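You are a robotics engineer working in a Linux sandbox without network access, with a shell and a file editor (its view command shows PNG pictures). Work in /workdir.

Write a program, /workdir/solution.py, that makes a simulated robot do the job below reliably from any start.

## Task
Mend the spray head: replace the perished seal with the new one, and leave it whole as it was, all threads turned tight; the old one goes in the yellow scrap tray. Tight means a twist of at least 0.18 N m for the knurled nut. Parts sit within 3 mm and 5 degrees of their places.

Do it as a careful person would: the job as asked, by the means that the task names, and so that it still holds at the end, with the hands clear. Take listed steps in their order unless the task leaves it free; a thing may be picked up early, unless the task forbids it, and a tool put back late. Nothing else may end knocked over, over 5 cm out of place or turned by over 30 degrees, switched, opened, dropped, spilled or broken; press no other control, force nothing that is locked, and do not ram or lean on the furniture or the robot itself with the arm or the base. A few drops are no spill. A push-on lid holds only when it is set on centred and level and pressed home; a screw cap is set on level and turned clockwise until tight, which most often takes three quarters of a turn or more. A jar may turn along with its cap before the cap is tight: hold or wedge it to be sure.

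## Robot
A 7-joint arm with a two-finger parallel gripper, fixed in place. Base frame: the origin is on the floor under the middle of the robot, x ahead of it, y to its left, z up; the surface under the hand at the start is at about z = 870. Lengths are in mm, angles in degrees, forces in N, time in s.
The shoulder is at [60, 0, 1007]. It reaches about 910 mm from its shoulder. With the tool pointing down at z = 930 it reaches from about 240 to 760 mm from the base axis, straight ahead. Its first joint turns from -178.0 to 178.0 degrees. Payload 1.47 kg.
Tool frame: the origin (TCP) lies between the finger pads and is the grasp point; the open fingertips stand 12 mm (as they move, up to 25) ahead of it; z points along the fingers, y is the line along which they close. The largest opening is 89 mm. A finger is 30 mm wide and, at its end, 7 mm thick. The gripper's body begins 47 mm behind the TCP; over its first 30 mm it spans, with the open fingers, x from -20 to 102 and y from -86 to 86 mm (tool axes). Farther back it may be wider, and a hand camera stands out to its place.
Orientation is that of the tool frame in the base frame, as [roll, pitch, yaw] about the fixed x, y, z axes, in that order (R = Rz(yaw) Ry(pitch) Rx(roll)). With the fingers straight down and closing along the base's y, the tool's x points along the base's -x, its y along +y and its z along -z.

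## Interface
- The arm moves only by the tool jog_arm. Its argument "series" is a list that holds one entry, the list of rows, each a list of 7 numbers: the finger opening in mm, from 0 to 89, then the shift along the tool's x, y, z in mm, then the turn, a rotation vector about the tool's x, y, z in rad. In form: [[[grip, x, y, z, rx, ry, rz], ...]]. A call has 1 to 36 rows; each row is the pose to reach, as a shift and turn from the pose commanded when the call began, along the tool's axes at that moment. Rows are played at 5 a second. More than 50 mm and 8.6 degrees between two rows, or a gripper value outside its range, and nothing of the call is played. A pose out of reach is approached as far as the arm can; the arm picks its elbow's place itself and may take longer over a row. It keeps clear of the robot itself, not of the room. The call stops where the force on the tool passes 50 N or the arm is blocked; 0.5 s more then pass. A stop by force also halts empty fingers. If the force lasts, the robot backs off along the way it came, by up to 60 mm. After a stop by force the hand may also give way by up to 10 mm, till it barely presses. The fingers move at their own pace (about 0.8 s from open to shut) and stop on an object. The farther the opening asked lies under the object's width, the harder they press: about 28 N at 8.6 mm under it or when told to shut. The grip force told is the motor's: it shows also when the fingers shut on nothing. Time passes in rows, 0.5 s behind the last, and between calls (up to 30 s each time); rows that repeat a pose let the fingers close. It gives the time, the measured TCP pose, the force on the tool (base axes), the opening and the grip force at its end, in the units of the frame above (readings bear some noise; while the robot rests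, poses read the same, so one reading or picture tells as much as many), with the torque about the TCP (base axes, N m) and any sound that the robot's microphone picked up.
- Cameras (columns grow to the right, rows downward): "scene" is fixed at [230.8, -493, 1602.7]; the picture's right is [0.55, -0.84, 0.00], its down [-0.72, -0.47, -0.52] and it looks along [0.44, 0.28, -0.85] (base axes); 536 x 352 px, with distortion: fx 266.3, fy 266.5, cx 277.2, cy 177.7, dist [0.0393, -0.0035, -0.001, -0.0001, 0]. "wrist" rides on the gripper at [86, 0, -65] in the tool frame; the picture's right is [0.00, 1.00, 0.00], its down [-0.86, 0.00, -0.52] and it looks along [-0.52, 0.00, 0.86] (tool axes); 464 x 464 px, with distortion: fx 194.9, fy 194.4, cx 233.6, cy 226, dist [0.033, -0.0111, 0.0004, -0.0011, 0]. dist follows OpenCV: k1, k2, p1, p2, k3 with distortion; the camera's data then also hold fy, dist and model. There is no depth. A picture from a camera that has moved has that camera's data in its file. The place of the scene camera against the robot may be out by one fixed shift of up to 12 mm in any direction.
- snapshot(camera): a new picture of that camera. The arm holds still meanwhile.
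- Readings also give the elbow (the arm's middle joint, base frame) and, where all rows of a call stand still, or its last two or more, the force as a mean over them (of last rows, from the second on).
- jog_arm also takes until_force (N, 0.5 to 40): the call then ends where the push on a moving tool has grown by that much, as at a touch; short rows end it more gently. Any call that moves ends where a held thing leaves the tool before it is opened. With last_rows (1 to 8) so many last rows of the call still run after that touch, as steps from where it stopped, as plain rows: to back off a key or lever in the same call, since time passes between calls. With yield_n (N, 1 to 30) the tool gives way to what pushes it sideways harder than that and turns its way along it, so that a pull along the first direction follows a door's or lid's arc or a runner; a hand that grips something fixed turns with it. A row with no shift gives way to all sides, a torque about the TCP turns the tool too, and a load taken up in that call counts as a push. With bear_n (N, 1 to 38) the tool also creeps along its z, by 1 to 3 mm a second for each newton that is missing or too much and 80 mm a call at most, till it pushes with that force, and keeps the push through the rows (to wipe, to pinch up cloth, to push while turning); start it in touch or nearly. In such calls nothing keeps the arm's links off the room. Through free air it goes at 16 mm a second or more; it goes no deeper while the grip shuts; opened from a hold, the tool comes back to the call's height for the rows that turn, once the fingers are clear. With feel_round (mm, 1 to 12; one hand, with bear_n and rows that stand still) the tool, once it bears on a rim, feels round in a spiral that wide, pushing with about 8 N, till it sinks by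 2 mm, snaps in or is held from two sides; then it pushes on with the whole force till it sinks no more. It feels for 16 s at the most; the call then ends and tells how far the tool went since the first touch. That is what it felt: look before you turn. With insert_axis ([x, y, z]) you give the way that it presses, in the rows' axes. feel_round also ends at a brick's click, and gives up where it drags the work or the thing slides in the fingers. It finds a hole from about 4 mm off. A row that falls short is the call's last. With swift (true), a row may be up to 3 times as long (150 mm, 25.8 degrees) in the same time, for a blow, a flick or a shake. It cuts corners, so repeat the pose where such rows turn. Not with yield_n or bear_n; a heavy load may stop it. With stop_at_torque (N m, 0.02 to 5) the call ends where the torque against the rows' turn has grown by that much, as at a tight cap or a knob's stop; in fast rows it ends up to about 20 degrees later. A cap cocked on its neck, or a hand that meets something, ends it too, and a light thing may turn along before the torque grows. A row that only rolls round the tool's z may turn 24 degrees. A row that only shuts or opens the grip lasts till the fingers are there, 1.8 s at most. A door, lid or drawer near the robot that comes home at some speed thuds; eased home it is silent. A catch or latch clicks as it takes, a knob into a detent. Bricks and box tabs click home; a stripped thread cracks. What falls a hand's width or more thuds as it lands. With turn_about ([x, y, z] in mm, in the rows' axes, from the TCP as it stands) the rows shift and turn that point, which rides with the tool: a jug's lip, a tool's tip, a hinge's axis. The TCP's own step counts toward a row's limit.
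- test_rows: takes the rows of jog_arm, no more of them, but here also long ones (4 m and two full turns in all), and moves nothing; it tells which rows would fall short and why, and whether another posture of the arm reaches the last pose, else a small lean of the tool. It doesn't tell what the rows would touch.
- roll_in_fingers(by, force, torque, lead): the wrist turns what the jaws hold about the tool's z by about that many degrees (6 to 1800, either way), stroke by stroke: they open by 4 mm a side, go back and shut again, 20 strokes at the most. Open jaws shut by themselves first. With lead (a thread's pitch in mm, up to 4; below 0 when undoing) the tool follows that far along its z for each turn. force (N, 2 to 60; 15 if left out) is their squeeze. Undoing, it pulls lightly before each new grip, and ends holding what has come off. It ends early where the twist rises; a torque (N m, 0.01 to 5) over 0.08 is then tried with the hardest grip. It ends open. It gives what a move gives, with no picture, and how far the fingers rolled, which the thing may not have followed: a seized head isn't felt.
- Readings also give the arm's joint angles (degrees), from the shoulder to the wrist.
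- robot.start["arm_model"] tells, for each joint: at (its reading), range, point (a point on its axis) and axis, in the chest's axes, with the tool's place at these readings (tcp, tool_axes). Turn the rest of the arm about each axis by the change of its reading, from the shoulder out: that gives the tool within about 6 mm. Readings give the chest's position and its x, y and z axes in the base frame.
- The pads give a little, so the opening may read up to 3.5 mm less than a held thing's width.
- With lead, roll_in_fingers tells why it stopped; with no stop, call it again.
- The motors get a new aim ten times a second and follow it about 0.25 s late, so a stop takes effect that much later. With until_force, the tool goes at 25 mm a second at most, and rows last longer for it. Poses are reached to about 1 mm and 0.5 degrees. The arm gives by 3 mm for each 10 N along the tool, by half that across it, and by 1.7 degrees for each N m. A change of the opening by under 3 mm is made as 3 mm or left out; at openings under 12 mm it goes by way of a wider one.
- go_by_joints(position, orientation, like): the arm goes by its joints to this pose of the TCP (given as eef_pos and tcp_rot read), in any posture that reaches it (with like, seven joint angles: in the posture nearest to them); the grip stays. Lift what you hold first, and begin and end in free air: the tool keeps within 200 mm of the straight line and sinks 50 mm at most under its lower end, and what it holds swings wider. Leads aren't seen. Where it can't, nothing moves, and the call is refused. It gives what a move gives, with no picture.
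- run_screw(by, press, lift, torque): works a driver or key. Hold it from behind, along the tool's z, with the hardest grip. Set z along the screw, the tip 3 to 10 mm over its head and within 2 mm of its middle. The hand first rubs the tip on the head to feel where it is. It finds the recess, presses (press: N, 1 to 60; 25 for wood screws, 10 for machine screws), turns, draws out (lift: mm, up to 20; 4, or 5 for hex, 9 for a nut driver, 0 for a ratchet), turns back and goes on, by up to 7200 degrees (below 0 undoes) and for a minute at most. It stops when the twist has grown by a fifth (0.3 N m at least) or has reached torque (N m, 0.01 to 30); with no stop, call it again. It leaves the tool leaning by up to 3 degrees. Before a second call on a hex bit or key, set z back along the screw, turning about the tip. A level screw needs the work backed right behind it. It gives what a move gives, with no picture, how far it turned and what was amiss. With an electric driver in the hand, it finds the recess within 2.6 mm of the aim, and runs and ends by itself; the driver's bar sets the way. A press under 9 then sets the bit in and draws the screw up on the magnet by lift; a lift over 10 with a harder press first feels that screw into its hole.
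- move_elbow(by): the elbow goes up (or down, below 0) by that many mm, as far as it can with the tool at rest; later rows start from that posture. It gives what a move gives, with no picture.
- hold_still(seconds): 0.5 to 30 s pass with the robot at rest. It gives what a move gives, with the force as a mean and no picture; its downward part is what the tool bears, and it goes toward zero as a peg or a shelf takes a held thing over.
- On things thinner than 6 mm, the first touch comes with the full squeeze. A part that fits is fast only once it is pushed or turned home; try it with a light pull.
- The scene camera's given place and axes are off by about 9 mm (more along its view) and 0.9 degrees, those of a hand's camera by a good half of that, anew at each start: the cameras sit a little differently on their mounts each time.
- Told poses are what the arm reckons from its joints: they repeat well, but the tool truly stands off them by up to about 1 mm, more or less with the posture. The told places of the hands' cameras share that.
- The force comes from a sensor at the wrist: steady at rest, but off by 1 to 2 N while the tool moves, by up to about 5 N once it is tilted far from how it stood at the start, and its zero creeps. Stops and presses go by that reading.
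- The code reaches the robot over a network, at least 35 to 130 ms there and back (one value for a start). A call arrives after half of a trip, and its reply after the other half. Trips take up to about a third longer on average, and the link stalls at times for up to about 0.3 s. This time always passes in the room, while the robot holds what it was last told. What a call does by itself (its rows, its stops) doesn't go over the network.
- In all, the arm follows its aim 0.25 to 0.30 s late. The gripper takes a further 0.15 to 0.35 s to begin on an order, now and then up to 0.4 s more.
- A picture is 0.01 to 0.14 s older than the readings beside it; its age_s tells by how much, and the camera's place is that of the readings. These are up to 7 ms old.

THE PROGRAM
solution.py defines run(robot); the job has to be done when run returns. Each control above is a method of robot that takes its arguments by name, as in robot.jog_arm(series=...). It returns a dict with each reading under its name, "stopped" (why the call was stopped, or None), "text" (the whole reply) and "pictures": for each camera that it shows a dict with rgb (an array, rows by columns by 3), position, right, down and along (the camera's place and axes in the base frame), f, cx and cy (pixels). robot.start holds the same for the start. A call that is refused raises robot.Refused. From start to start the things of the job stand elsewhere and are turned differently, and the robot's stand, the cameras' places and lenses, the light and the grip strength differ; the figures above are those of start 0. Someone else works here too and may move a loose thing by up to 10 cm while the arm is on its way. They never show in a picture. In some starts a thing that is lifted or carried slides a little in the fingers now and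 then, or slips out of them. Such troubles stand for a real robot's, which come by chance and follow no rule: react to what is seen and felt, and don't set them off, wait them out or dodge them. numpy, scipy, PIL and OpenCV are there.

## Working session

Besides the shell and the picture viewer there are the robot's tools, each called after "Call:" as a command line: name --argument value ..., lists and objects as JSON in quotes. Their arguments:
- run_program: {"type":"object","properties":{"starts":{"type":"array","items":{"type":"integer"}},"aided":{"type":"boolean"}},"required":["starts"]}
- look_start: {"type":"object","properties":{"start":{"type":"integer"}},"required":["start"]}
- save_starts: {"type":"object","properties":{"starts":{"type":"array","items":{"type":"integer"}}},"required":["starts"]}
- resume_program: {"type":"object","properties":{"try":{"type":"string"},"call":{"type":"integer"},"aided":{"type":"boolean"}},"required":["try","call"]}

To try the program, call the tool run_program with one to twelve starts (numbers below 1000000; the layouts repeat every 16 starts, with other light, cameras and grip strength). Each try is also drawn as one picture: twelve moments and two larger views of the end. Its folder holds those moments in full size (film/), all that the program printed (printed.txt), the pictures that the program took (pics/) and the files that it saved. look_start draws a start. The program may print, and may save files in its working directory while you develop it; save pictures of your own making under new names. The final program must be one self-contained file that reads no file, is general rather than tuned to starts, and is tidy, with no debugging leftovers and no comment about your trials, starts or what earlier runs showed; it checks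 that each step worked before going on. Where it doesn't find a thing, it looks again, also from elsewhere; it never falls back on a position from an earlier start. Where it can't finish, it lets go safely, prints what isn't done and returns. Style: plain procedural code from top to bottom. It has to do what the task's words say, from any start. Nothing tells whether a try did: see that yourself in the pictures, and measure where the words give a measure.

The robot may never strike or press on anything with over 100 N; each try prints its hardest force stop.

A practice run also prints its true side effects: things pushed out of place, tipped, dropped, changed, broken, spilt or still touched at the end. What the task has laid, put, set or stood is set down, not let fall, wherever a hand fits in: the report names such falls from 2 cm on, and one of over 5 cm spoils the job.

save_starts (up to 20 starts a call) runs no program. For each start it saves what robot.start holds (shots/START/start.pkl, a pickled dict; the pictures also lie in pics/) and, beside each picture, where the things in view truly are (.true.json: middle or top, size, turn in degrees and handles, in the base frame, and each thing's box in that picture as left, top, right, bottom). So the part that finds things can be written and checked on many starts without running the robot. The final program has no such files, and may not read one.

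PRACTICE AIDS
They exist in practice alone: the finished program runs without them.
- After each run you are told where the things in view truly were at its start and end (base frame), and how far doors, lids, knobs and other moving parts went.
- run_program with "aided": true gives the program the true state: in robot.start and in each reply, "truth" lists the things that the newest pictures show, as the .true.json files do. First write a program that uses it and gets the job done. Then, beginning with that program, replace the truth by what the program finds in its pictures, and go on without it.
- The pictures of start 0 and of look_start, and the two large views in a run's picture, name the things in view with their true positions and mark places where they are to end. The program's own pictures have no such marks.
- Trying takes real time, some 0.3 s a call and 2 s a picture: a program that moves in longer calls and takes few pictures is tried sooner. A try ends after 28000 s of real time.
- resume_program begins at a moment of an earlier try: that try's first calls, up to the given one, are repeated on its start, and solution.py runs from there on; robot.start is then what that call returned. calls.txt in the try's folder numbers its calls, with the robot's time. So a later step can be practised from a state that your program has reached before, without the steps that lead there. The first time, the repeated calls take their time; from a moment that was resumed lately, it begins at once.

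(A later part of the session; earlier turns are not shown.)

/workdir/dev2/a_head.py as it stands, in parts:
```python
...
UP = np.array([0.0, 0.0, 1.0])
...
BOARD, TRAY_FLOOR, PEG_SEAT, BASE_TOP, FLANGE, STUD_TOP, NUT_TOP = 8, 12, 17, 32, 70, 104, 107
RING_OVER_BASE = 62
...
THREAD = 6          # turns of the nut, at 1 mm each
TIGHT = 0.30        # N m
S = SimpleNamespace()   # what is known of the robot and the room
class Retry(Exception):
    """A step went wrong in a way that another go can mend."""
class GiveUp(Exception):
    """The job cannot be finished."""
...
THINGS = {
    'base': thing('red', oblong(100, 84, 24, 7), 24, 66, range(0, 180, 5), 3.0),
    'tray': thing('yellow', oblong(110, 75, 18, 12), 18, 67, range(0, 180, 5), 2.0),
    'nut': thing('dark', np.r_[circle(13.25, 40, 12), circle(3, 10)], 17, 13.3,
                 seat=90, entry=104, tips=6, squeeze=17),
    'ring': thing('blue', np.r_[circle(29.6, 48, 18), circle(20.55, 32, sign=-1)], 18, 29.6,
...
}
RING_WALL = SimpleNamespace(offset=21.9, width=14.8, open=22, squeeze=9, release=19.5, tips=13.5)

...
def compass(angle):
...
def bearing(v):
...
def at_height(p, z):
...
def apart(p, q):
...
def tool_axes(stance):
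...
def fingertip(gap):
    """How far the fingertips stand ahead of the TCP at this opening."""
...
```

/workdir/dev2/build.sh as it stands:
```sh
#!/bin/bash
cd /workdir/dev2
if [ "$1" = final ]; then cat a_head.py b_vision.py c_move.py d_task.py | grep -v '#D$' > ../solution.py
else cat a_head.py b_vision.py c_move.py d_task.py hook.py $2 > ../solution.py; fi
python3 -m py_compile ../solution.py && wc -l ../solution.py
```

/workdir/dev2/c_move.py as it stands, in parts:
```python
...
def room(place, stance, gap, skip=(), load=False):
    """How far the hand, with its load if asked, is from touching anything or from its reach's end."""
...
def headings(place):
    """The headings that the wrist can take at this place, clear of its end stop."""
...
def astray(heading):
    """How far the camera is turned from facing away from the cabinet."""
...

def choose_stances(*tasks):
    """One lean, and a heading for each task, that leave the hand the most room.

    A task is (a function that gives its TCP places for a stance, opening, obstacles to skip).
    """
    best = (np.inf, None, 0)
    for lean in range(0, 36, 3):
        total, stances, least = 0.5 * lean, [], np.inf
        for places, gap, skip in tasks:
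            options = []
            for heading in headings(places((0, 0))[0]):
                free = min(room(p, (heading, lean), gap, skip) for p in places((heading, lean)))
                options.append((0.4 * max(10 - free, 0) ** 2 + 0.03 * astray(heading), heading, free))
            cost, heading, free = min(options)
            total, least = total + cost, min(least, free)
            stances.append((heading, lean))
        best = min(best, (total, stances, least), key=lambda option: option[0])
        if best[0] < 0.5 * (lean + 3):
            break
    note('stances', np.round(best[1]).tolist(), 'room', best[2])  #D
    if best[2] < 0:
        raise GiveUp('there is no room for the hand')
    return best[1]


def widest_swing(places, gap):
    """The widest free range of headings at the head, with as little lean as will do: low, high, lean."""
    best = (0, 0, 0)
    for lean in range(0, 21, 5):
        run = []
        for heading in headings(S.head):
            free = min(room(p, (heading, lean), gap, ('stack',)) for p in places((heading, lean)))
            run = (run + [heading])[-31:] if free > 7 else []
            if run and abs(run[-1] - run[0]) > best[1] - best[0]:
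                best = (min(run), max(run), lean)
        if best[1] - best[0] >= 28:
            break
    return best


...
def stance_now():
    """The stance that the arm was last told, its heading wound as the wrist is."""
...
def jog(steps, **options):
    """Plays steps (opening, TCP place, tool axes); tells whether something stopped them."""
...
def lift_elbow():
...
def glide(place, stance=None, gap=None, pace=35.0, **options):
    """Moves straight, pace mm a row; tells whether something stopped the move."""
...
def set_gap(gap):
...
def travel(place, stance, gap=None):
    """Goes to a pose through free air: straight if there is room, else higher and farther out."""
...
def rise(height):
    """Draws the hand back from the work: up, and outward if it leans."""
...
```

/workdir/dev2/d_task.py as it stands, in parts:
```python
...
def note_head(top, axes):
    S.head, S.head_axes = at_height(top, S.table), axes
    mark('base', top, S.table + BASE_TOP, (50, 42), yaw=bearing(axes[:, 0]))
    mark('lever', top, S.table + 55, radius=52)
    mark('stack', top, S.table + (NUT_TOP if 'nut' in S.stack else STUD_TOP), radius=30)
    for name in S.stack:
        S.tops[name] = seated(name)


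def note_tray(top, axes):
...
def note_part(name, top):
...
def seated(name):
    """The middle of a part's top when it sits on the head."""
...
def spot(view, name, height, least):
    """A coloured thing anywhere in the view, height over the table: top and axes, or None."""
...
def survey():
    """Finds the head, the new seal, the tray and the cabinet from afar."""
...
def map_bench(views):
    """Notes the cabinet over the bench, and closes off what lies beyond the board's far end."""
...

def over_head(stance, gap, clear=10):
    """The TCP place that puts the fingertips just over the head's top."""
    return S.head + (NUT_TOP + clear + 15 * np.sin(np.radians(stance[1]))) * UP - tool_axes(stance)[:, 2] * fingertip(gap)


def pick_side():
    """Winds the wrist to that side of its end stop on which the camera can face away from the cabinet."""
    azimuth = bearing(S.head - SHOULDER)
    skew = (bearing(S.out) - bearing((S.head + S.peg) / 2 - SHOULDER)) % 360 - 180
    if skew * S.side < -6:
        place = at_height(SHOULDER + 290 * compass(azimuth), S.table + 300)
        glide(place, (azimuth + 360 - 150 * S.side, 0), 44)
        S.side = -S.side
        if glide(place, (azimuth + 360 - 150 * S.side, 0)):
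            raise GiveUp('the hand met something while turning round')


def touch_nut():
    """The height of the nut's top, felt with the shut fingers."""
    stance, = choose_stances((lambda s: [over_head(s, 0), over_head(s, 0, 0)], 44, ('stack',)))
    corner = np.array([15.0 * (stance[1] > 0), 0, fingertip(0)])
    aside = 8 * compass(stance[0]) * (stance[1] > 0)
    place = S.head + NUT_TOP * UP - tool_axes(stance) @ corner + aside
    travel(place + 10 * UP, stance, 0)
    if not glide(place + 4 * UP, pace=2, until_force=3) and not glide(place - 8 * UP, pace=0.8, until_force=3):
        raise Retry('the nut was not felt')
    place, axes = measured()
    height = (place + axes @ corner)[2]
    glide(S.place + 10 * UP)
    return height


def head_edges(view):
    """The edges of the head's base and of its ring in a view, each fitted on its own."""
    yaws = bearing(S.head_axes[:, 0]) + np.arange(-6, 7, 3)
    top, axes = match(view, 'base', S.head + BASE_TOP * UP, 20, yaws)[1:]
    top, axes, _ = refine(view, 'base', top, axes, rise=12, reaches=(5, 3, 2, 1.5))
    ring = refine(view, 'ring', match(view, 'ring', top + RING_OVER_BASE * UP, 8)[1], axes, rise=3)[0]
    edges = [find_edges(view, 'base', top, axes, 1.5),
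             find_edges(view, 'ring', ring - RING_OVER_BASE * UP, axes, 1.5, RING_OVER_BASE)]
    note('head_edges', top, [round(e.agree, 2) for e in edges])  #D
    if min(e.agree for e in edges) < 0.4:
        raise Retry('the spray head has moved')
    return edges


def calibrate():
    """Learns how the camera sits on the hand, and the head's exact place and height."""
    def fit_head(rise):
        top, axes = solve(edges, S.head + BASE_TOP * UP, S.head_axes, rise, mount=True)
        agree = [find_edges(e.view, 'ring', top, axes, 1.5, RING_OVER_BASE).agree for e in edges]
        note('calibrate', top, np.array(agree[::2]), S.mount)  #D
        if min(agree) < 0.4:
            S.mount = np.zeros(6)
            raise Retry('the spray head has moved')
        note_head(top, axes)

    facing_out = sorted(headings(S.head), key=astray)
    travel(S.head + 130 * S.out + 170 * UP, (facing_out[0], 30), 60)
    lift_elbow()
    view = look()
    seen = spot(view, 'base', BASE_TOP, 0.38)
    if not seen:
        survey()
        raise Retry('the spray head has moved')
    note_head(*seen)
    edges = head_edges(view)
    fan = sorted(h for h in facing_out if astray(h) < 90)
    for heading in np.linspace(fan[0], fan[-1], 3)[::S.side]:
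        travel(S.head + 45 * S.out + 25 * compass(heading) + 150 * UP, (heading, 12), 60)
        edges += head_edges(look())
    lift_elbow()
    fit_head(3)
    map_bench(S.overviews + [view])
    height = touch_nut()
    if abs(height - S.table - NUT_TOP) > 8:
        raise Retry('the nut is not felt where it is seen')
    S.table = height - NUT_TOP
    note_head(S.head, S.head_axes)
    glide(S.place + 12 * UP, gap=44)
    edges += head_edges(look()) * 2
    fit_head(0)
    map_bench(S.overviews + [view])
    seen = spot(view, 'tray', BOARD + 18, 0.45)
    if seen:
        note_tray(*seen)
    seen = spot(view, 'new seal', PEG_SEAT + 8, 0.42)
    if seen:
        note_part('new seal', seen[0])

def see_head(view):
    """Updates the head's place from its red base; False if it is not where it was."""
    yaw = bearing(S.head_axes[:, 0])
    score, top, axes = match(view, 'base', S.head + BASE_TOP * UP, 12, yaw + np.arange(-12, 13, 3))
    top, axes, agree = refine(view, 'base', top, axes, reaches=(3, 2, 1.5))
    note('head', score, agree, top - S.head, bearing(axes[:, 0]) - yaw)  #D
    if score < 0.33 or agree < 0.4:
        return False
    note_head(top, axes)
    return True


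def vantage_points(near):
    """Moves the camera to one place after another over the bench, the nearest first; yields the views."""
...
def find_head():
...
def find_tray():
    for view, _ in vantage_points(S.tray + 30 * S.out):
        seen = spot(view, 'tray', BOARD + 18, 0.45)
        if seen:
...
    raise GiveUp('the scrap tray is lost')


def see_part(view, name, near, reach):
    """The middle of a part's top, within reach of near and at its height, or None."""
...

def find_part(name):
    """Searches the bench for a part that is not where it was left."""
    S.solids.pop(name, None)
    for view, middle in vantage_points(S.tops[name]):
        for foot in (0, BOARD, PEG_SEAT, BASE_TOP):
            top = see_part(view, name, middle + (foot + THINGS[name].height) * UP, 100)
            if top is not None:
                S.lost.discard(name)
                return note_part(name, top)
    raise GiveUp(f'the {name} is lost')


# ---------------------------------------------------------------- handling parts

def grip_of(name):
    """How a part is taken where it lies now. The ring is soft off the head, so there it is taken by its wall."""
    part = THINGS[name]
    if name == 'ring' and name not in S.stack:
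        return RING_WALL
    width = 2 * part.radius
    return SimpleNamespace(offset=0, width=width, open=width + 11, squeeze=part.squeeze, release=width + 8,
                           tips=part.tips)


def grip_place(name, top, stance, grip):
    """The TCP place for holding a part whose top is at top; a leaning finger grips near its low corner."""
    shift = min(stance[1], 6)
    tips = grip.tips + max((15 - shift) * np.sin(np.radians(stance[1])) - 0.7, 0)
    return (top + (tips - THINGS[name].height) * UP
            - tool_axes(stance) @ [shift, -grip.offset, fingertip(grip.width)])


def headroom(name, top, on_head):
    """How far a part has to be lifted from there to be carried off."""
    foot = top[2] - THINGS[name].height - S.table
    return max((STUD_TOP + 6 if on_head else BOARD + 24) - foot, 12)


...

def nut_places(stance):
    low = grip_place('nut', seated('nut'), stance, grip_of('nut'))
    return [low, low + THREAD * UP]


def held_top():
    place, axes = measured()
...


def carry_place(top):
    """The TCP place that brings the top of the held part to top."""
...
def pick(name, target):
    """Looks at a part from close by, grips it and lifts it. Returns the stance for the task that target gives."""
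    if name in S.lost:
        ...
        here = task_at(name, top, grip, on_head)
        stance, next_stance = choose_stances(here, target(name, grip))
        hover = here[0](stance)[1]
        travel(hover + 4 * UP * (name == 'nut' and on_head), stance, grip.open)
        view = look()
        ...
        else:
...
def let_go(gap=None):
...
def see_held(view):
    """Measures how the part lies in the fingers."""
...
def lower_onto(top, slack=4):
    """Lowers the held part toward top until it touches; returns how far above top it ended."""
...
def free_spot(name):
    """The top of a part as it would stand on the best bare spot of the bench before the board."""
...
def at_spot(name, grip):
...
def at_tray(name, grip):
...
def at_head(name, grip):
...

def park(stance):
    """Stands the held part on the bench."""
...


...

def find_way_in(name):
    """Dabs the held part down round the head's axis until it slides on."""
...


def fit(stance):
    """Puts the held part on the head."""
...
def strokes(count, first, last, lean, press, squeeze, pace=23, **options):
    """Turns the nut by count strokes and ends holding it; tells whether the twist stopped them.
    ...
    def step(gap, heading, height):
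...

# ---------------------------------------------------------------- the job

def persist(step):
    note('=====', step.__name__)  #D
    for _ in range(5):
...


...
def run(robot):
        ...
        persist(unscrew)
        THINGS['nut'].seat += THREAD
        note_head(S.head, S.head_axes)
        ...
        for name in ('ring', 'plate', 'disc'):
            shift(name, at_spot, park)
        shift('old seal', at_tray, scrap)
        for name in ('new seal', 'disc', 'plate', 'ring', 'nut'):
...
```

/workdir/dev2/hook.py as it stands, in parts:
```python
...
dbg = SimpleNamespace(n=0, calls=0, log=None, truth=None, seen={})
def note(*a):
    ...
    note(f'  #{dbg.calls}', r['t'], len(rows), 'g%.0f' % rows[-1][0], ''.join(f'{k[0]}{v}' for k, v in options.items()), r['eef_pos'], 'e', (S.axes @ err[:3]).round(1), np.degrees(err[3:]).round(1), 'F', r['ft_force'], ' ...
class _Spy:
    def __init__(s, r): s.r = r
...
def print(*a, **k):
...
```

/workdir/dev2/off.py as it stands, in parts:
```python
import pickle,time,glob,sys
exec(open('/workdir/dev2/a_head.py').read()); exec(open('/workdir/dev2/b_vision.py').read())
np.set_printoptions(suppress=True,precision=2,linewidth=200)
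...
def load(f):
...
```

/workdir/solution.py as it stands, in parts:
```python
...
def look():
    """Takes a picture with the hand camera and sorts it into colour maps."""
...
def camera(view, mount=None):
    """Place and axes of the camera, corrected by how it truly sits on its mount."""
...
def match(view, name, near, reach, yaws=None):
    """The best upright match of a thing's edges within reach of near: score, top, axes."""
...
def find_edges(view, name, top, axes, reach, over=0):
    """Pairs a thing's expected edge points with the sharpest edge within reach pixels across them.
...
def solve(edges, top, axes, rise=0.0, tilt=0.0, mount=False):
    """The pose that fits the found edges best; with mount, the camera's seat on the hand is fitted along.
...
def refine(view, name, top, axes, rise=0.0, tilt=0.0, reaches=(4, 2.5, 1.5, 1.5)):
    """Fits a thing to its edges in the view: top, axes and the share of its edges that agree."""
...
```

```bash
cd /workdir; cp -r dev2 dev2_v1
python3 - <<'E'
def rep(a,b):
    global s
    assert s.count(a)==1,(s.count(a),a)
    s=s.replace(a,b)
def between(a,b,new):
    global s
    i=s.index(a); j=s.index(b,i) if b else len(s)
    s=s[:i]+new+s[j:]

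p='dev2/a_head.py'; s=open(p).read()
rep("seat=90, entry=104, tips=6, squeeze=17","seat=96, entry=104, tips=6, squeeze=17")
rep("RING_WALL = SimpleNamespace(offset=21.9, width=14.8, open=22, squeeze=9, release=19.5, tips=13.5)",
    "RING_WALL = SimpleNamespace(offset=21.9, width=14.8, open=22, squeeze=9, release=19.5, tips=13.5, short=8.5)")
open(p,'w').write(s)

p='dev2/c_move.py'; s=open(p).read()
between("def choose_stances","def widest_swing",'''def best_stance(task, lean):
    """The heading that leaves the hand the most room at this lean: its cost, the stance and that room.

    A task is (a function that gives its TCP places for a stance, opening, obstacles to skip).
    """
    places, gap, skip = task
    options = []
    for heading in headings(places((0, 0))[0]):
        free = min(room(p, (heading, lean), gap, skip) for p in places((heading, lean)))
        options.append((0.4 * max(10 - free, 0) ** 2 + 0.03 * astray(heading), (heading, lean), free))
    return min(options)


def plan_move(source, target):
    """The stance for picking a part up, with a lean that also suits the place where it goes."""
    best = (np.inf, None, 0)
    for lean in range(0, 36, 3):
        (cost, stance, free), (later_cost, _, later_free) = best_stance(source, lean), best_stance(target, lean)
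        best = min(best, (0.5 * lean + cost + later_cost, stance, min(free, later_free)))
        if best[0] < 0.5 * (lean + 3):
            break
    note('stance', np.round(best[1]).tolist(), 'room', best[2])  #D
    if best[2] < 0:
        raise GiveUp('there is no room for the hand')
    return best[1]


''')
open(p,'w').write(s)

p='dev2/d_task.py'; s=open(p).read()
rep("(NUT_TOP if 'nut' in S.stack else STUD_TOP)","(NUT_TOP + THREAD if 'nut' in S.stack else STUD_TOP)")
between("def over_head","def pick_side",'''def over_head(stance, gap, clear=16):
    """The TCP place that keeps the fingertips clear by so much over the tight nut."""
    corner = tool_axes(stance)[:, 2] * fingertip(gap) - 15 * np.sin(np.radians(stance[1])) * UP
    return S.head + (NUT_TOP + clear) * UP - corner


''')
rep("""    stance, = choose_stances((lambda s: [over_head(s, 0), over_head(s, 0, 0)], 44, ('stack',)))
""","""    task = (lambda s: [over_head(s, 0), over_head(s, 0, 0)], 44, ('stack',))
    stance = plan_move(task, task)
""")
rep("    travel(place + 10 * UP, stance, 0)\n","    travel(place + 16 * UP, stance, 0)\n")
rep("    glide(S.place + 10 * UP)\n    return height","    rise(16)\n    glide(S.place, gap=44)\n    return height")
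between("def head_edges","def see_head",'''def head_edges(view):
    """The edges of the head's base and of its ring in a view, each fitted on its own."""
    near, eye = S.head + BASE_TOP * UP, camera(view)[0]
    yaws = bearing(S.head_axes[:, 0]) + np.arange(-6, 7, 3)
    tries = [match(view, 'base', eye + scale * (near - eye), 16, yaws) for scale in (0.92, 0.96, 1, 1.04, 1.08)]
    top, axes, _ = refine(view, 'base', *max(tries, key=lambda found: found[0])[1:], rise=8)
    ring = refine(view, 'ring', match(view, 'ring', top + RING_OVER_BASE * UP, 8)[1], axes, rise=3)[0]
    edges = [find_edges(view, 'base', top, axes, 1.5),
             find_edges(view, 'ring', ring - RING_OVER_BASE * UP, axes, 1.5, RING_OVER_BASE)]
    note('head_edges', top, np.array([e.agree for e in edges]))  #D
    if min(e.agree for e in edges) < 0.4:
        raise Retry('the spray head has moved')
    return edges


def calibrate():
    """Learns how the camera sits on the hand, and the head's exact place and height."""
    edges = []

    def fit_head(view, rise):
        edges.extend(head_edges(view))
        before = S.mount
        top, axes = solve(edges, at_height(S.head, S.table + BASE_TOP), S.head_axes, rise, mount=True)
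        agree = [find_edges(e.view, 'ring', top, axes, 1.5, RING_OVER_BASE).agree for e in edges]
        note('calibrate', top, np.array(agree[::2]), S.mount)  #D
        if min(agree) < 0.4:
            S.mount = before
            raise Retry('the spray head has moved')
        note_head(top, axes)

    facing_out = sorted(headings(S.head), key=astray)
    travel(S.head + 130 * S.out + 170 * UP, (facing_out[0], 30), 60)
    lift_elbow()
    front = look()
    seen = spot(front, 'base', BASE_TOP, 0.38)
    if not seen:
        survey()
        raise Retry('the spray head has moved')
    note_head(*seen)
    fit_head(front, 1)
    fan = sorted(h for h in facing_out if astray(h) < 90)
    for heading in np.linspace(fan[0], fan[-1], 3)[::S.side]:
        travel(S.head + 45 * S.out + 25 * compass(heading) + 150 * UP, (heading, 12), 60)
        fit_head(look(), 1)
    lift_elbow()
    map_bench(S.overviews + [front])
    height = touch_nut()
    if abs(height - S.table - NUT_TOP) > 8:
        raise Retry('the nut is not felt where it is seen')
    S.table = height - NUT_TOP
    note_head(S.head, S.head_axes)
    fit_head(look(), 0)
    map_bench(S.overviews + [front])
    seen = spot(front, 'tray', BOARD + 18, 0.45)
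    if seen:
        note_tray(*seen)
    seen = spot(front, 'new seal', PEG_SEAT + 8, 0.42)
    if seen:
        note_part('new seal', seen[0])


''')
rep("return note_tray(*refine(view, 'tray', *seen, rise=4)[:2])","return note_tray(*seen)")
between("def find_part","# ---------------------------------------------------------------- handling",'''def find_part(name):
    """Searches the bench for a part that is not where it was left."""
    S.solids.pop(name, None)
    for view, middle in vantage_points(S.tops[name]):
        tries = [match(view, name, middle + (foot + THINGS[name].height) * UP, 100)
                 for foot in (0, BOARD, TRAY_FLOOR, PEG_SEAT, BASE_TOP)]
        top = see_part(view, name, max(tries, key=lambda found: found[0])[1], 3)
        if top is not None:
            S.lost.discard(name)
            return note_part(name, top)
    raise GiveUp(f'the {name} is lost')


''')
rep("""                           tips=part.tips)""","""                           tips=part.tips, short=0)""")
rep("""    shift = min(stance[1], 6)
    tips = grip.tips + max((15 - shift) * np.sin(np.radians(stance[1])) - 0.7, 0)
""","""    shift, tips = 0, grip.tips
    if grip is not RING_WALL:
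        shift = min(stance[1], 6)
        tips += max((15 - shift) * np.sin(np.radians(stance[1])) - 0.7, 0)
""")
between("def nut_places","def held_top","")
rep('''Returns the stance for the task that target gives."""''','''target gives the task that follows."""''')
rep("        stance, next_stance = choose_stances(here, target(name, grip))","        stance = plan_move(here, target(name, grip))")
rep("        travel(hover + 4 * UP * (name == 'nut' and on_head), stance, grip.open)","        travel(hover, stance, grip.open)")
rep("""    note_head(S.head, S.head_axes)
    return next_stance
""","""    note_head(S.head, S.head_axes)
""")
rep("""    return max((STUD_TOP + 6 if on_head else BOARD + 24) - foot, 12)""","""    return max((STUD_TOP + 6 if on_head else BOARD + 24) - foot, 20)""")
between("def park","def find_way_in",'''def carry(task, top, on_head):
    """Brings the held part over top, ready to be lowered."""
    stance = best_stance(task, S.stance[1])[1]
    travel(top + headroom(S.held, top, on_head) * UP - tool_axes(stance) @ S.hold, stance)


def park():
    """Stands the held part on the bench."""
    name = S.held
    top = free_spot(name)
    carry(at_spot(name, S.grip), top, False)
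    see_held(look())  #D
    off = lower_onto(top)
    note('parked off', off)  #D
    note_part(*let_go())
    rise(headroom(name, top, False))
    seen = see_part(look(), name, S.tops[name], 12)
    if seen is None:
        S.lost.add(name)
        find_part(name)
    else:
        note_part(name, seen)


def scrap():
    """Lays the held seal in the scrap tray."""
    name = S.held
    for _ in range(4):
        aim = S.tray
        carry(at_tray(name, S.grip), aim - 6 * UP, False)
        view = look()
        top, axes, agree = refine(view, 'tray', *match(view, 'tray', aim, 15)[1:])
        note('tray', agree, top - S.tray)  #D
        if agree < 0.45:
            find_tray()
        else:
            note_tray(top, axes)
            if apart(aim, top) < 6:
                break
    else:
        raise Retry('the scrap tray does not stay in its place')
    glide(at_height(carry_place(S.tray), S.place[2]))
    off = lower_onto(S.tray - 6 * UP, 10)
    note('scrapped off', off)  #D
    S.tops[name] = let_go(37.5)[1]
    rise(28)
    seen = see_part(look(), name, S.tops[name], 15)
    if seen is None or apart(seen, S.tray) > 35:
        S.lost.add(name)
        raise Retry('the old seal is not in the tray')


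''')
between("def fit(","# ---------------------------------------------------------------- the job",'''def fit():
    """Puts the held part on the head."""
    name = S.held
    for _ in range(4):
        aim = seated(name)
        carry(at_head(name, S.grip), aim, True)
        view = look()
        if not see_head(view):
            find_head()
        elif apart(aim, S.head) < 5:
            break
    else:
        raise Retry('the spray head does not stay in its place')
    see_held(view)
    hover = S.place[2]
    if not find_way_in(name) or not slide_home(name):
        rise(hover - S.place[2])
        raise Retry(f'the {name} does not go on')
    let_go()
    S.stack.add(name)
    rise(hover - S.place[2])
    view = look()
    if not see_head(view):
        find_head()
    elif name != 'nut':
        seen = see_part(view, name, seated(name), 8)
        if seen is None or apart(seen, S.head) > 2.2:
            raise GiveUp(f'the {name} does not sit in its place')


def slide_home(name):
    """Lowers the part that has found its way in; tells whether it went all the way."""
    height = seated(name)[2] + S.grip.short
    for _ in range(4):
        off = lower_onto(at_height(held_top(), height), 0 if S.grip.short else 4)
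        note('fitted off', name, off)  #D
        if off < 1.5:
            return True
    return False


def shift(name, target, deliver):
    """Picks a part and delivers it, as often as it takes."""
    stage(name, deliver.__name__)  #D
    for _ in range(6):
        try:
            if S.held:
                park()
            pick(name, target)
            return deliver()
        except Retry as trouble:
            print(f'{trouble}; trying again')
    raise GiveUp(f'the {name} could not be put in its place')


# ---------------------------------------------------------------- the nut

def nut_place(stance, press=0.0):
    """The TCP place that holds the nut, wherever it stands on its thread."""
    return grip_place('nut', S.head + (NUT_TOP - press) * UP, stance, grip_of('nut'))


def swing(gap, heading, press, pace):
    """Steps that turn the hand about the head's axis, from its stance to this heading."""
    first, lean = stance_now()[0], S.stance[1]
    count = int(abs(heading - first) / (min(pace, 8) if lean else pace)) + 1
    S.stance = np.array([heading, lean])
    return [(gap, nut_place((h, lean), press), tool_axes((h, lean))) for h in np.linspace(first, heading, count + 1)]


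def reach_nut():
    """Lowers the open fingers round the nut; returns the headings between which they can turn it."""
    for _ in range(4):
        aim = S.head
        low, high, lean = widest_swing(lambda s: [nut_place(s), nut_place(s, -25)], 36)
        note('swing', low, high, lean)  #D
        if high - low < 12:
            raise GiveUp('there is no room to turn the nut')
        stance = (min(low, high, key=astray), lean)
        travel(nut_place(stance, -25), stance, 36)
        if not see_head(look()):
            find_head()
        elif apart(aim, S.head) < 5:
            glide(nut_place(stance, -25))
            if not glide(nut_place(stance), pace=4, until_force=4):
                return low, high
            glide(nut_place(stance, -25))
    raise Retry('the fingers do not get round the nut')


def leave_nut():
    set_gap(36)
    rise(25)


def regrip(heading):
    """Lets go of the nut and grips it anew at this heading."""
    steps = [(34, S.place, S.axes)] + swing(34, heading, 0, 23)
    jog(steps + [steps[-1], (THINGS['nut'].squeeze, *steps[-1][1:])])
    if not 24 < S.reading['finger_gap'] < 29:
        leave_nut()
        raise Retry('the nut is not between the fingers')


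def unscrew():
    """Undoes the nut until a light pull finds it free."""
    low, high = reach_nut()
    while S.undone < THREAD + 4:
        regrip(low)
        jog(swing(S.gap, high, 0, 23))
        S.undone += (high - low) / 360
        if S.undone > THREAD + 0.1:
            held_back = glide(S.place + 3 * UP, pace=0.6, until_force=2.5)
            glide(nut_place(S.stance), pace=1.5)
            if not held_back:
                S.undone = THREAD
                return leave_nut()
    leave_nut()
    raise GiveUp('the nut does not come off')


def screw_down():
    """Runs the nut down its thread, the last part in short steps, until it is tight."""
    low, high = reach_nut()
    regrip(high)
    while S.reading['wrist_torque'][2] < TIGHT:
        if S.undone < -4:
            leave_nut()
            raise GiveUp('the nut does not get tight')
        if S.stance[0] - low < 2:
            regrip(high)
        heading = S.stance[0]
        if S.undone > (heading - low) / 360 + 0.1:
            jog(swing(S.gap, low, 1.2, 23), stop_at_torque=TIGHT)
        else:
            jog(swing(S.gap, max(heading - 8, low), 2, 8))
        S.stance[0] = stance_now()[0]
        S.undone -= (heading - S.stance[0]) / 360
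    note('tight', S.undone, S.reading['wrist_torque'])  #D
    leave_nut()
    if abs(touch_nut() - S.table - NUT_TOP) > 1.5:
        raise GiveUp('the nut is tight but stands too high')


''')
rep("    note('=====', step.__name__)  #D","    stage(step.__name__)  #D")
between("        THINGS['nut'].seat += THREAD","            shift(name, at_spot, park)\n","        for name in ('nut', 'ring', 'plate', 'disc'):\n")
open(p,'w').write(s)

p='dev2/hook.py'; s=open(p).read()
rep("class _Spy:",'''def stage(*a):
    note('=====', *a, 'after call', dbg.calls)
    d = {k: v for k, v in vars(S).items() if k not in ('robot', 'reading', 'overviews')}
    _pk.dump(d, open(f'ck_{dbg.calls}.pkl', 'wb'))
    if a[0] == 'unscrew':
        _pk.dump([SimpleNamespace(**{**vars(v), 'rgb': None, 'maps': {k: v.maps[k] for k in ('open', 'level')}}) for v in S.overviews], open('ck_views.pkl', 'wb'))
def restore(robot, run_dir, call):
    vars(S).clear(); vars(S).update(_pk.load(open(f'/workdir/runs/{run_dir}/ck_{call}.pkl', 'rb')))
    S.overviews = _pk.load(open(f'/workdir/runs/{run_dir}/ck_views.pkl', 'rb'))
    S.robot, S.reading = robot, robot.start; dbg.calls = call
class _Spy:''')
open(p,'w').write(s)
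E
grep -n "nut_places\|choose_stances\|best_heading\|over_head" dev2/[a-d]_*.py; dev2/build.sh dev; python3 -m pyflakes solution.py 2>&1 | head
```

```text
dev2/d_task.py:111:def over_head(stance, gap, clear=16):
dev2/d_task.py:131:    task = (lambda s: [over_head(s, 0), over_head(s, 0, 0)], 44, ('stack',))
1296 ../solution.py
python3.13: No module named pyflakes
```

```bash
cd /workdir; ls; ls dev2; wc -l dev2/*.py; cat dev2/build.sh; cat dev2/a_head.py
```

```text
__pycache__
dev
dev2
dev2_v1
pics
runs
shots
solution.py
start0
view
a_head.py
b_vision.py
build.sh
c_move.py
cal0.pkl
cal11.pkl
cal12.pkl
cal14.pkl
cal2.pkl
d_task.py
hook.py
off.py
t1.py
t2.py
t3.py
t4.py
t5.py
t6.py
t7.py
t8.py
vis0.py
x_post.py
x_probe.py
  112 dev2/a_head.py
  228 dev2/b_vision.py
  203 dev2/c_move.py
  706 dev2/d_task.py
   47 dev2/hook.py
   24 dev2/off.py
   30 dev2/t1.py
   35 dev2/t2.py
   35 dev2/t3.py
   17 dev2/t4.py
   14 dev2/t5.py
   15 dev2/t6.py
   27 dev2/t7.py
   26 dev2/t8.py
   63 dev2/vis0.py
   27 dev2/x_post.py
   35 dev2/x_probe.py
 1644 total
#!/bin/bash
cd /workdir/dev2
if [ "$1" = final ]; then cat a_head.py b_vision.py c_move.py d_task.py | grep -v '#D$' > ../solution.py
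else cat a_head.py b_vision.py c_move.py d_task.py hook.py $2 > ../solution.py; fi
python3 -m py_compile ../solution.py && wc -l ../solution.py
"""Mend the spray head: strip it, change its seal, build it up again and tighten the nut.

Lengths are in mm, angles in degrees. A stance is (heading, lean): the compass direction in
which the hand camera stands out, and how far the hand leans over toward that side.
"""
from itertools import combinations, product
from types import SimpleNamespace

import cv2
import numpy as np
from scipy.ndimage import gaussian_filter1d, map_coordinates
from scipy.optimize import least_squares
from scipy.spatial.transform import Rotation

UP = np.array([0.0, 0.0, 1.0])
SHOULDER = np.array([60.0, 0.0, 1007.0])

# Heights over the table.
BOARD, TRAY_FLOOR, PEG_SEAT, BASE_TOP, FLANGE, STUD_TOP, NUT_TOP = 8, 12, 17, 32, 70, 104, 107
RING_OVER_BASE = 62
KNOB_ROWS, KNOB_PITCH = np.array([156, 240, 326, 410]), 180
THREAD = 6          # turns of the nut, at 1 mm each
TIGHT = 0.30        # N m

S = SimpleNamespace()   # what is known of the robot and the room


class Retry(Exception):
    """A step went wrong in a way that another go can mend."""


class GiveUp(Exception):
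    """The job cannot be finished."""


# ---------------------------------------------------------------- the things of the job

def circle(radius, count, depth=0.0, sign=1, at=(0.0, 0.0)):
    """Points of a round edge: x, y, normal, and the depth of the wall that hangs from it.

    A depth below 0 marks an edge that shows only where its wall is turned away.
    """
    a = np.arange(count) * 2 * np.pi / count
    c, s = np.cos(a), np.sin(a)
    return np.c_[at[0] + radius * c, at[1] + radius * s, sign * c, sign * s, np.full(count, depth)]


def dots(count, pitch_radius, radius, points):
    return np.vstack([circle(radius, points, at=p[:2]) for p in circle(pitch_radius, count)])


def oblong(length, width, depth, corner):
    sides = ((length, width, 1, 0), (length, width, -1, 0), (width, length, 0, 1), (width, length, 0, -1))
    return np.array([[nx * a / 2 - ny * t, ny * a / 2 + nx * t, nx, ny, depth] for a, b, nx, ny in sides
                     for t in np.linspace(corner - b / 2, b / 2 - corner, 20)])


def thing(colour, edges, height, radius, yaws=(0,), rounding=0.0, **more):
    return SimpleNamespace(colour=colour, edges=edges, height=height, radius=radius, yaws=yaws,
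                           rounding=rounding, **more)


# seat: height of the part's foot on the head; entry: that height where it begins to slide on;
# tips: height of the fingertips over its foot; squeeze: opening asked for to hold it.
SEAL = np.r_[circle(17, 40, 8), circle(8.9, 24, -1, sign=-1)]
THINGS = {
    'base': thing('red', oblong(100, 84, 24, 7), 24, 66, range(0, 180, 5), 3.0),
    'tray': thing('yellow', oblong(110, 75, 18, 12), 18, 67, range(0, 180, 5), 2.0),
    'nut': thing('dark', np.r_[circle(13.25, 40, 12), circle(3, 10)], 17, 13.3,
                 seat=96, entry=104, tips=6, squeeze=17),
    'ring': thing('blue', np.r_[circle(29.6, 48, 18), circle(20.55, 32, sign=-1)], 18, 29.6,
                  seat=76, entry=90, tips=7, squeeze=56),
    'plate': thing('dark', np.r_[dots(18, 17.45, 1.1, 4), circle(3.6, 10)], 20, 24.5, range(0, 20, 4),
                   seat=70, entry=86, tips=6, squeeze=44),
    'disc': thing('dark', np.r_[dots(8, 12.08, 3.2, 8), circle(3.4, 8)], 8, 19.5, range(0, 45, 5),
                  seat=78, entry=104, tips=1.5, squeeze=35),
    'old seal': thing('brown', SEAL, 8, 17, seat=70, entry=78, tips=1.5, squeeze=31),
    'new seal': thing('green', SEAL, 8, 17, seat=70, entry=78, tips=1.5, squeeze=31),
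}
RING_WALL = SimpleNamespace(offset=21.9, width=14.8, open=22, squeeze=9, release=19.5, tips=13.5, short=8.5)


# ---------------------------------------------------------------- geometry

def compass(angle):
    return np.array([np.cos(np.radians(angle)), np.sin(np.radians(angle)), 0.0])


def bearing(v):
    return np.degrees(np.arctan2(v[1], v[0]))


def turn(vector):
    return Rotation.from_rotvec(vector, degrees=True).as_matrix()


def at_height(p, z):
    return np.array([p[0], p[1], z], float)


def apart(p, q):
    return np.hypot(p[0] - q[0], p[1] - q[1])


def tool_axes(stance):
    return turn([0, 0, stance[0]]) @ turn([0, stance[1], 0]) @ np.diag([1.0, -1.0, -1.0])


def fingertip(gap):
    """How far the fingertips stand ahead of the TCP at this opening."""
    return np.sqrt(55 ** 2 - (gap / 2 - 9) ** 2) - 30.04
```

```bash
cd /workdir; cat dev2/c_move.py
```

```text
# ---------------------------------------------------------------- room for the hand

def mark(name, centre, z_top, half=(0, 0), radius=0, yaw=0, z_foot=0, wall=0):
    """Notes an obstacle: an upright box with round corners, hollow if it has a wall."""
    S.solids[name] = [centre[0], centre[1], yaw, *half, radius, z_foot, z_top, wall]


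def distances(points, skip=()):
    """How far each point lies from the nearest obstacle."""
    rows = [row for name, row in S.solids.items() if name not in skip]
    if not rows:
        return np.full(len(points), 1000.0)
    x, y, yaw, half_x, half_y, radius, z_foot, z_top, wall = np.array(rows, float).T[:, :, None]
    offset = (points[:, 0] - x + 1j * (points[:, 1] - y)) * np.exp(-1j * np.radians(yaw))

    def beyond(a, b):
        return np.hypot(np.maximum(a, 0), np.maximum(b, 0)) + np.minimum(np.maximum(a, b), 0)

    flat = beyond(abs(offset.real) - half_x, abs(offset.imag) - half_y) - radius
    flat = np.where(wall > 0, abs(flat + wall / 2) - wall / 2, flat)
    return beyond(flat, np.maximum(z_foot - points[:, 2], points[:, 2] - z_top)).min(0)


def hand_balls(gap):
    """The hand and wrist as balls (x, y, z, radius) in the tool frame."""
    y, z = gap / 2, fingertip(gap)
    balls = [(90, b, -68, 21) for b in (-28, 0, 28)] + [(55, 0, -90, 30)]
    balls += [(0, 0, c, 45) for c in range(-115, -320, -20)]
    balls += [(-41, b, c, 15) for b in (-9, 9) for c in (-82, -104, -126)]
    for side in (1, -1):
        balls += [(a, side * (y + 3.5), z - 3.5, 3.5) for a in (-11.5, 0, 11.5)]
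        balls += [(a, side * (y + 6), z - c, 6) for a in (-9, 9) for c in (14, 26, 38)]
        balls += [(0, side * max(y + 22, 35), c, 20) for c in (-45, -65, -85)]
    return np.array(balls, float)


def room(place, stance, gap, skip=(), load=False):
    """How far the hand, with its load if asked, is from touching anything or from its reach's end."""
    axes, balls = tool_axes(stance), hand_balls(gap)
    centres, radii = place + balls[:, :3] @ axes.T, balls[:, 3]
    floor = (centres[:, 2] - radii)[radii > 10].min() - S.table - 15
    if load and S.held:
        part = THINGS[S.held]
        rim = np.c_[circle(part.radius - 2, 10)[:, :2], np.full(10, 2 - part.height)]
        centres, radii = np.r_[centres, place + axes @ S.hold + rim], np.r_[radii, np.full(10, 2)]
    wrist = place - 247 * axes[:, 2] - SHOULDER
    inward = axes[:, 2] * (wrist @ axes[:, 2]) - wrist
    stretch = 655 - np.linalg.norm(wrist + 76 * inward / np.linalg.norm(inward))
    return min((distances(centres, skip) - radii).min(), floor, stretch, apart(place, SHOULDER) - 215)


def headings(place):
    """The headings that the wrist can take at this place, clear of its end stop."""
    return bearing(place - SHOULDER) + 360 - S.side * np.arange(166.0, 20.0, -4.0)


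def astray(heading):
    """How far the camera is turned from facing away from the cabinet."""
    return abs((heading - bearing(S.out) + 180) % 360 - 180)


def best_stance(task, lean):
    """The heading that leaves the hand the most room at this lean: its cost, the stance and that room.

    A task is (a function that gives its TCP places for a stance, opening, obstacles to skip).
    """
    places, gap, skip = task
    options = []
    for heading in headings(places((0, 0))[0]):
        free = min(room(p, (heading, lean), gap, skip) for p in places((heading, lean)))
        options.append((0.4 * max(10 - free, 0) ** 2 + 0.03 * astray(heading), (heading, lean), free))
    return min(options)


def plan_move(source, target):
    """The stance for picking a part up, with a lean that also suits the place where it goes."""
    best = (np.inf, None, 0)
    for lean in range(0, 36, 3):
        (cost, stance, free), (later_cost, _, later_free) = best_stance(source, lean), best_stance(target, lean)
        best = min(best, (0.5 * lean + cost + later_cost, stance, min(free, later_free)))
        if best[0] < 0.5 * (lean + 3):
            break
    note('stance', np.round(best[1]).tolist(), 'room', best[2])  #D
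    if best[2] < 0:
        raise GiveUp('there is no room for the hand')
    return best[1]


def widest_swing(places, gap):
    """The widest free range of headings at the head, with as little lean as will do: low, high, lean."""
    best = (0, 0, 0)
    for lean in range(0, 21, 5):
        run = []
        for heading in headings(S.head):
            free = min(room(p, (heading, lean), gap, ('stack',)) for p in places((heading, lean)))
            run = (run + [heading])[-31:] if free > 7 else []
            if run and abs(run[-1] - run[0]) > best[1] - best[0]:
                best = (min(run), max(run), lean)
        if best[1] - best[0] >= 28:
            break
    return best


# ---------------------------------------------------------------- moving

def measured():
    reading = S.reading
    return np.array(reading['eef_pos'], float), Rotation.from_euler('xyz', reading['tcp_rot'], True).as_matrix()


def stance_now():
    """The stance that the arm was last told, its heading wound as the wrist is."""
    heading = bearing(S.axes[:, 1]) + 90
    wound = bearing(S.place - SHOULDER) + 360 - S.reading['joint angles'][6]
    return np.array([heading + 360 * round((wound - heading) / 360), -np.degrees(np.arcsin(S.axes[2, 0]))])


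def jog(steps, **options):
    """Plays steps (opening, TCP place, tool axes); tells whether something stopped them."""
    def relative(place, axes):
        return np.r_[S.axes.T @ (place - S.place), Rotation.from_matrix(S.axes.T @ axes).as_rotvec()]

    moves = np.array([relative(place, axes) for _, place, axes in steps])
    rows = [[float(step[0]), *map(float, move)] for step, move in zip(steps, moves)]
    S.reading = S.robot.jog_arm(series=[rows], **options)
    reached, told = relative(*measured()), moves[-1]
    stopped, short = bool(S.reading['stopped']), 'out of reach' in S.reading['text']
    if short:
        told = reached
    elif stopped:
        path = np.vstack([np.linspace(a, b, 40) for a, b in zip(np.r_[np.zeros((1, 6)), moves], moves)])
        told = path[np.linalg.norm((path - reached) * [1, 1, 1, 100, 100, 100], axis=1).argmin()]
    trace(rows, options, reached - told)  #D
    if np.linalg.norm(S.reading['ft_force']) < 1.5:
        told = told + 0.3 * (reached - told)
    S.place, S.axes = S.place + S.axes @ told[:3], S.axes @ Rotation.from_rotvec(told[3:]).as_matrix()
    S.gap = steps[-1][0]
    if S.held and not gripping():
        name, S.held = S.held, None
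        S.tops[name] = at_height(S.place, S.table + THINGS[name].height)
        S.lost.add(name)
        raise Retry(f'the {name} slipped out of the fingers')
    if short:
        lift_elbow()
        raise Retry('the arm fell short')
    return stopped


def lift_elbow():
    """With the elbow on top, the joints stay clear of their end stops."""
    S.reading = S.robot.move_elbow(by=200)
    trace([[S.gap]], {}, np.zeros(6))  #D


def gripping():
    return S.reading['finger_gap'] > S.gap + 1 and 'left' not in str(S.reading['stopped'])


def glide(place, stance=None, gap=None, pace=35.0, **options):
    """Moves straight, pace mm a row; tells whether something stopped the move."""
    start, first = S.place, stance_now()
    S.stance = np.array(S.stance if stance is None else stance, float)
    gap = S.gap if gap is None else gap
    count = int(max(np.linalg.norm(place - start) / pace, np.linalg.norm(S.stance - first) / 7.5)) + 1
    steps = [(gap, start + (place - start) * k / count, tool_axes(first + (S.stance - first) * k / count))
             for k in range(1, count + 1)]
    return any(jog(steps[k:k + 22], **options) for k in range(0, count, 22))


def set_gap(gap):
    jog([(gap, S.place, S.axes)])


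def travel(place, stance, gap=None):
    """Goes to a pose through free air: straight if there is room, else higher and farther out."""
    gap = S.gap if gap is None else gap
    start, first, wide = S.place, stance_now(), max(gap, S.gap)
    stance = np.array(stance, float)
    high = max(start[2], place[2], S.table + NUT_TOP + 45)
    routes = [[(place, stance)]]
    for near, far in sorted(product((0, 30, 70), repeat=2), key=sum):
        routes.append([(at_height(start + near * S.out, high), first),
                       (at_height(place + far * S.out, high), stance), (place, stance)])

    def least_room(route):
        legs = zip([(start, first)] + route, route)
        return min(room(p + (q - p) * t, a + (b - a) * t, wide, load=True) for (p, a), (q, b) in legs
                   for t in np.linspace(0, 1, int(np.linalg.norm(q - p) / 12 + np.linalg.norm(b - a) / 8) + 2))

    needed = min(10, room(start, first, wide, load=True), room(place, stance, wide, load=True)) - 0.7
    route = next((r for r in routes if least_room(r) > needed), None) or max(routes, key=least_room)
    note('travel', routes.index(route) if route is routes[0] else len(route), 'needed', needed, 'has', least_room(route))  #D
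    for k, (point, pose) in enumerate(route):
        if k == len(route) - 1 or np.linalg.norm(point - S.place) + np.linalg.norm(pose - S.stance) > 1:
            if glide(point, pose, gap):
                raise Retry('the hand met something on its way')


def rise(height):
    """Draws the hand back from the work: up, and outward if it leans."""
    glide(S.place + height * UP, pace=12)
```

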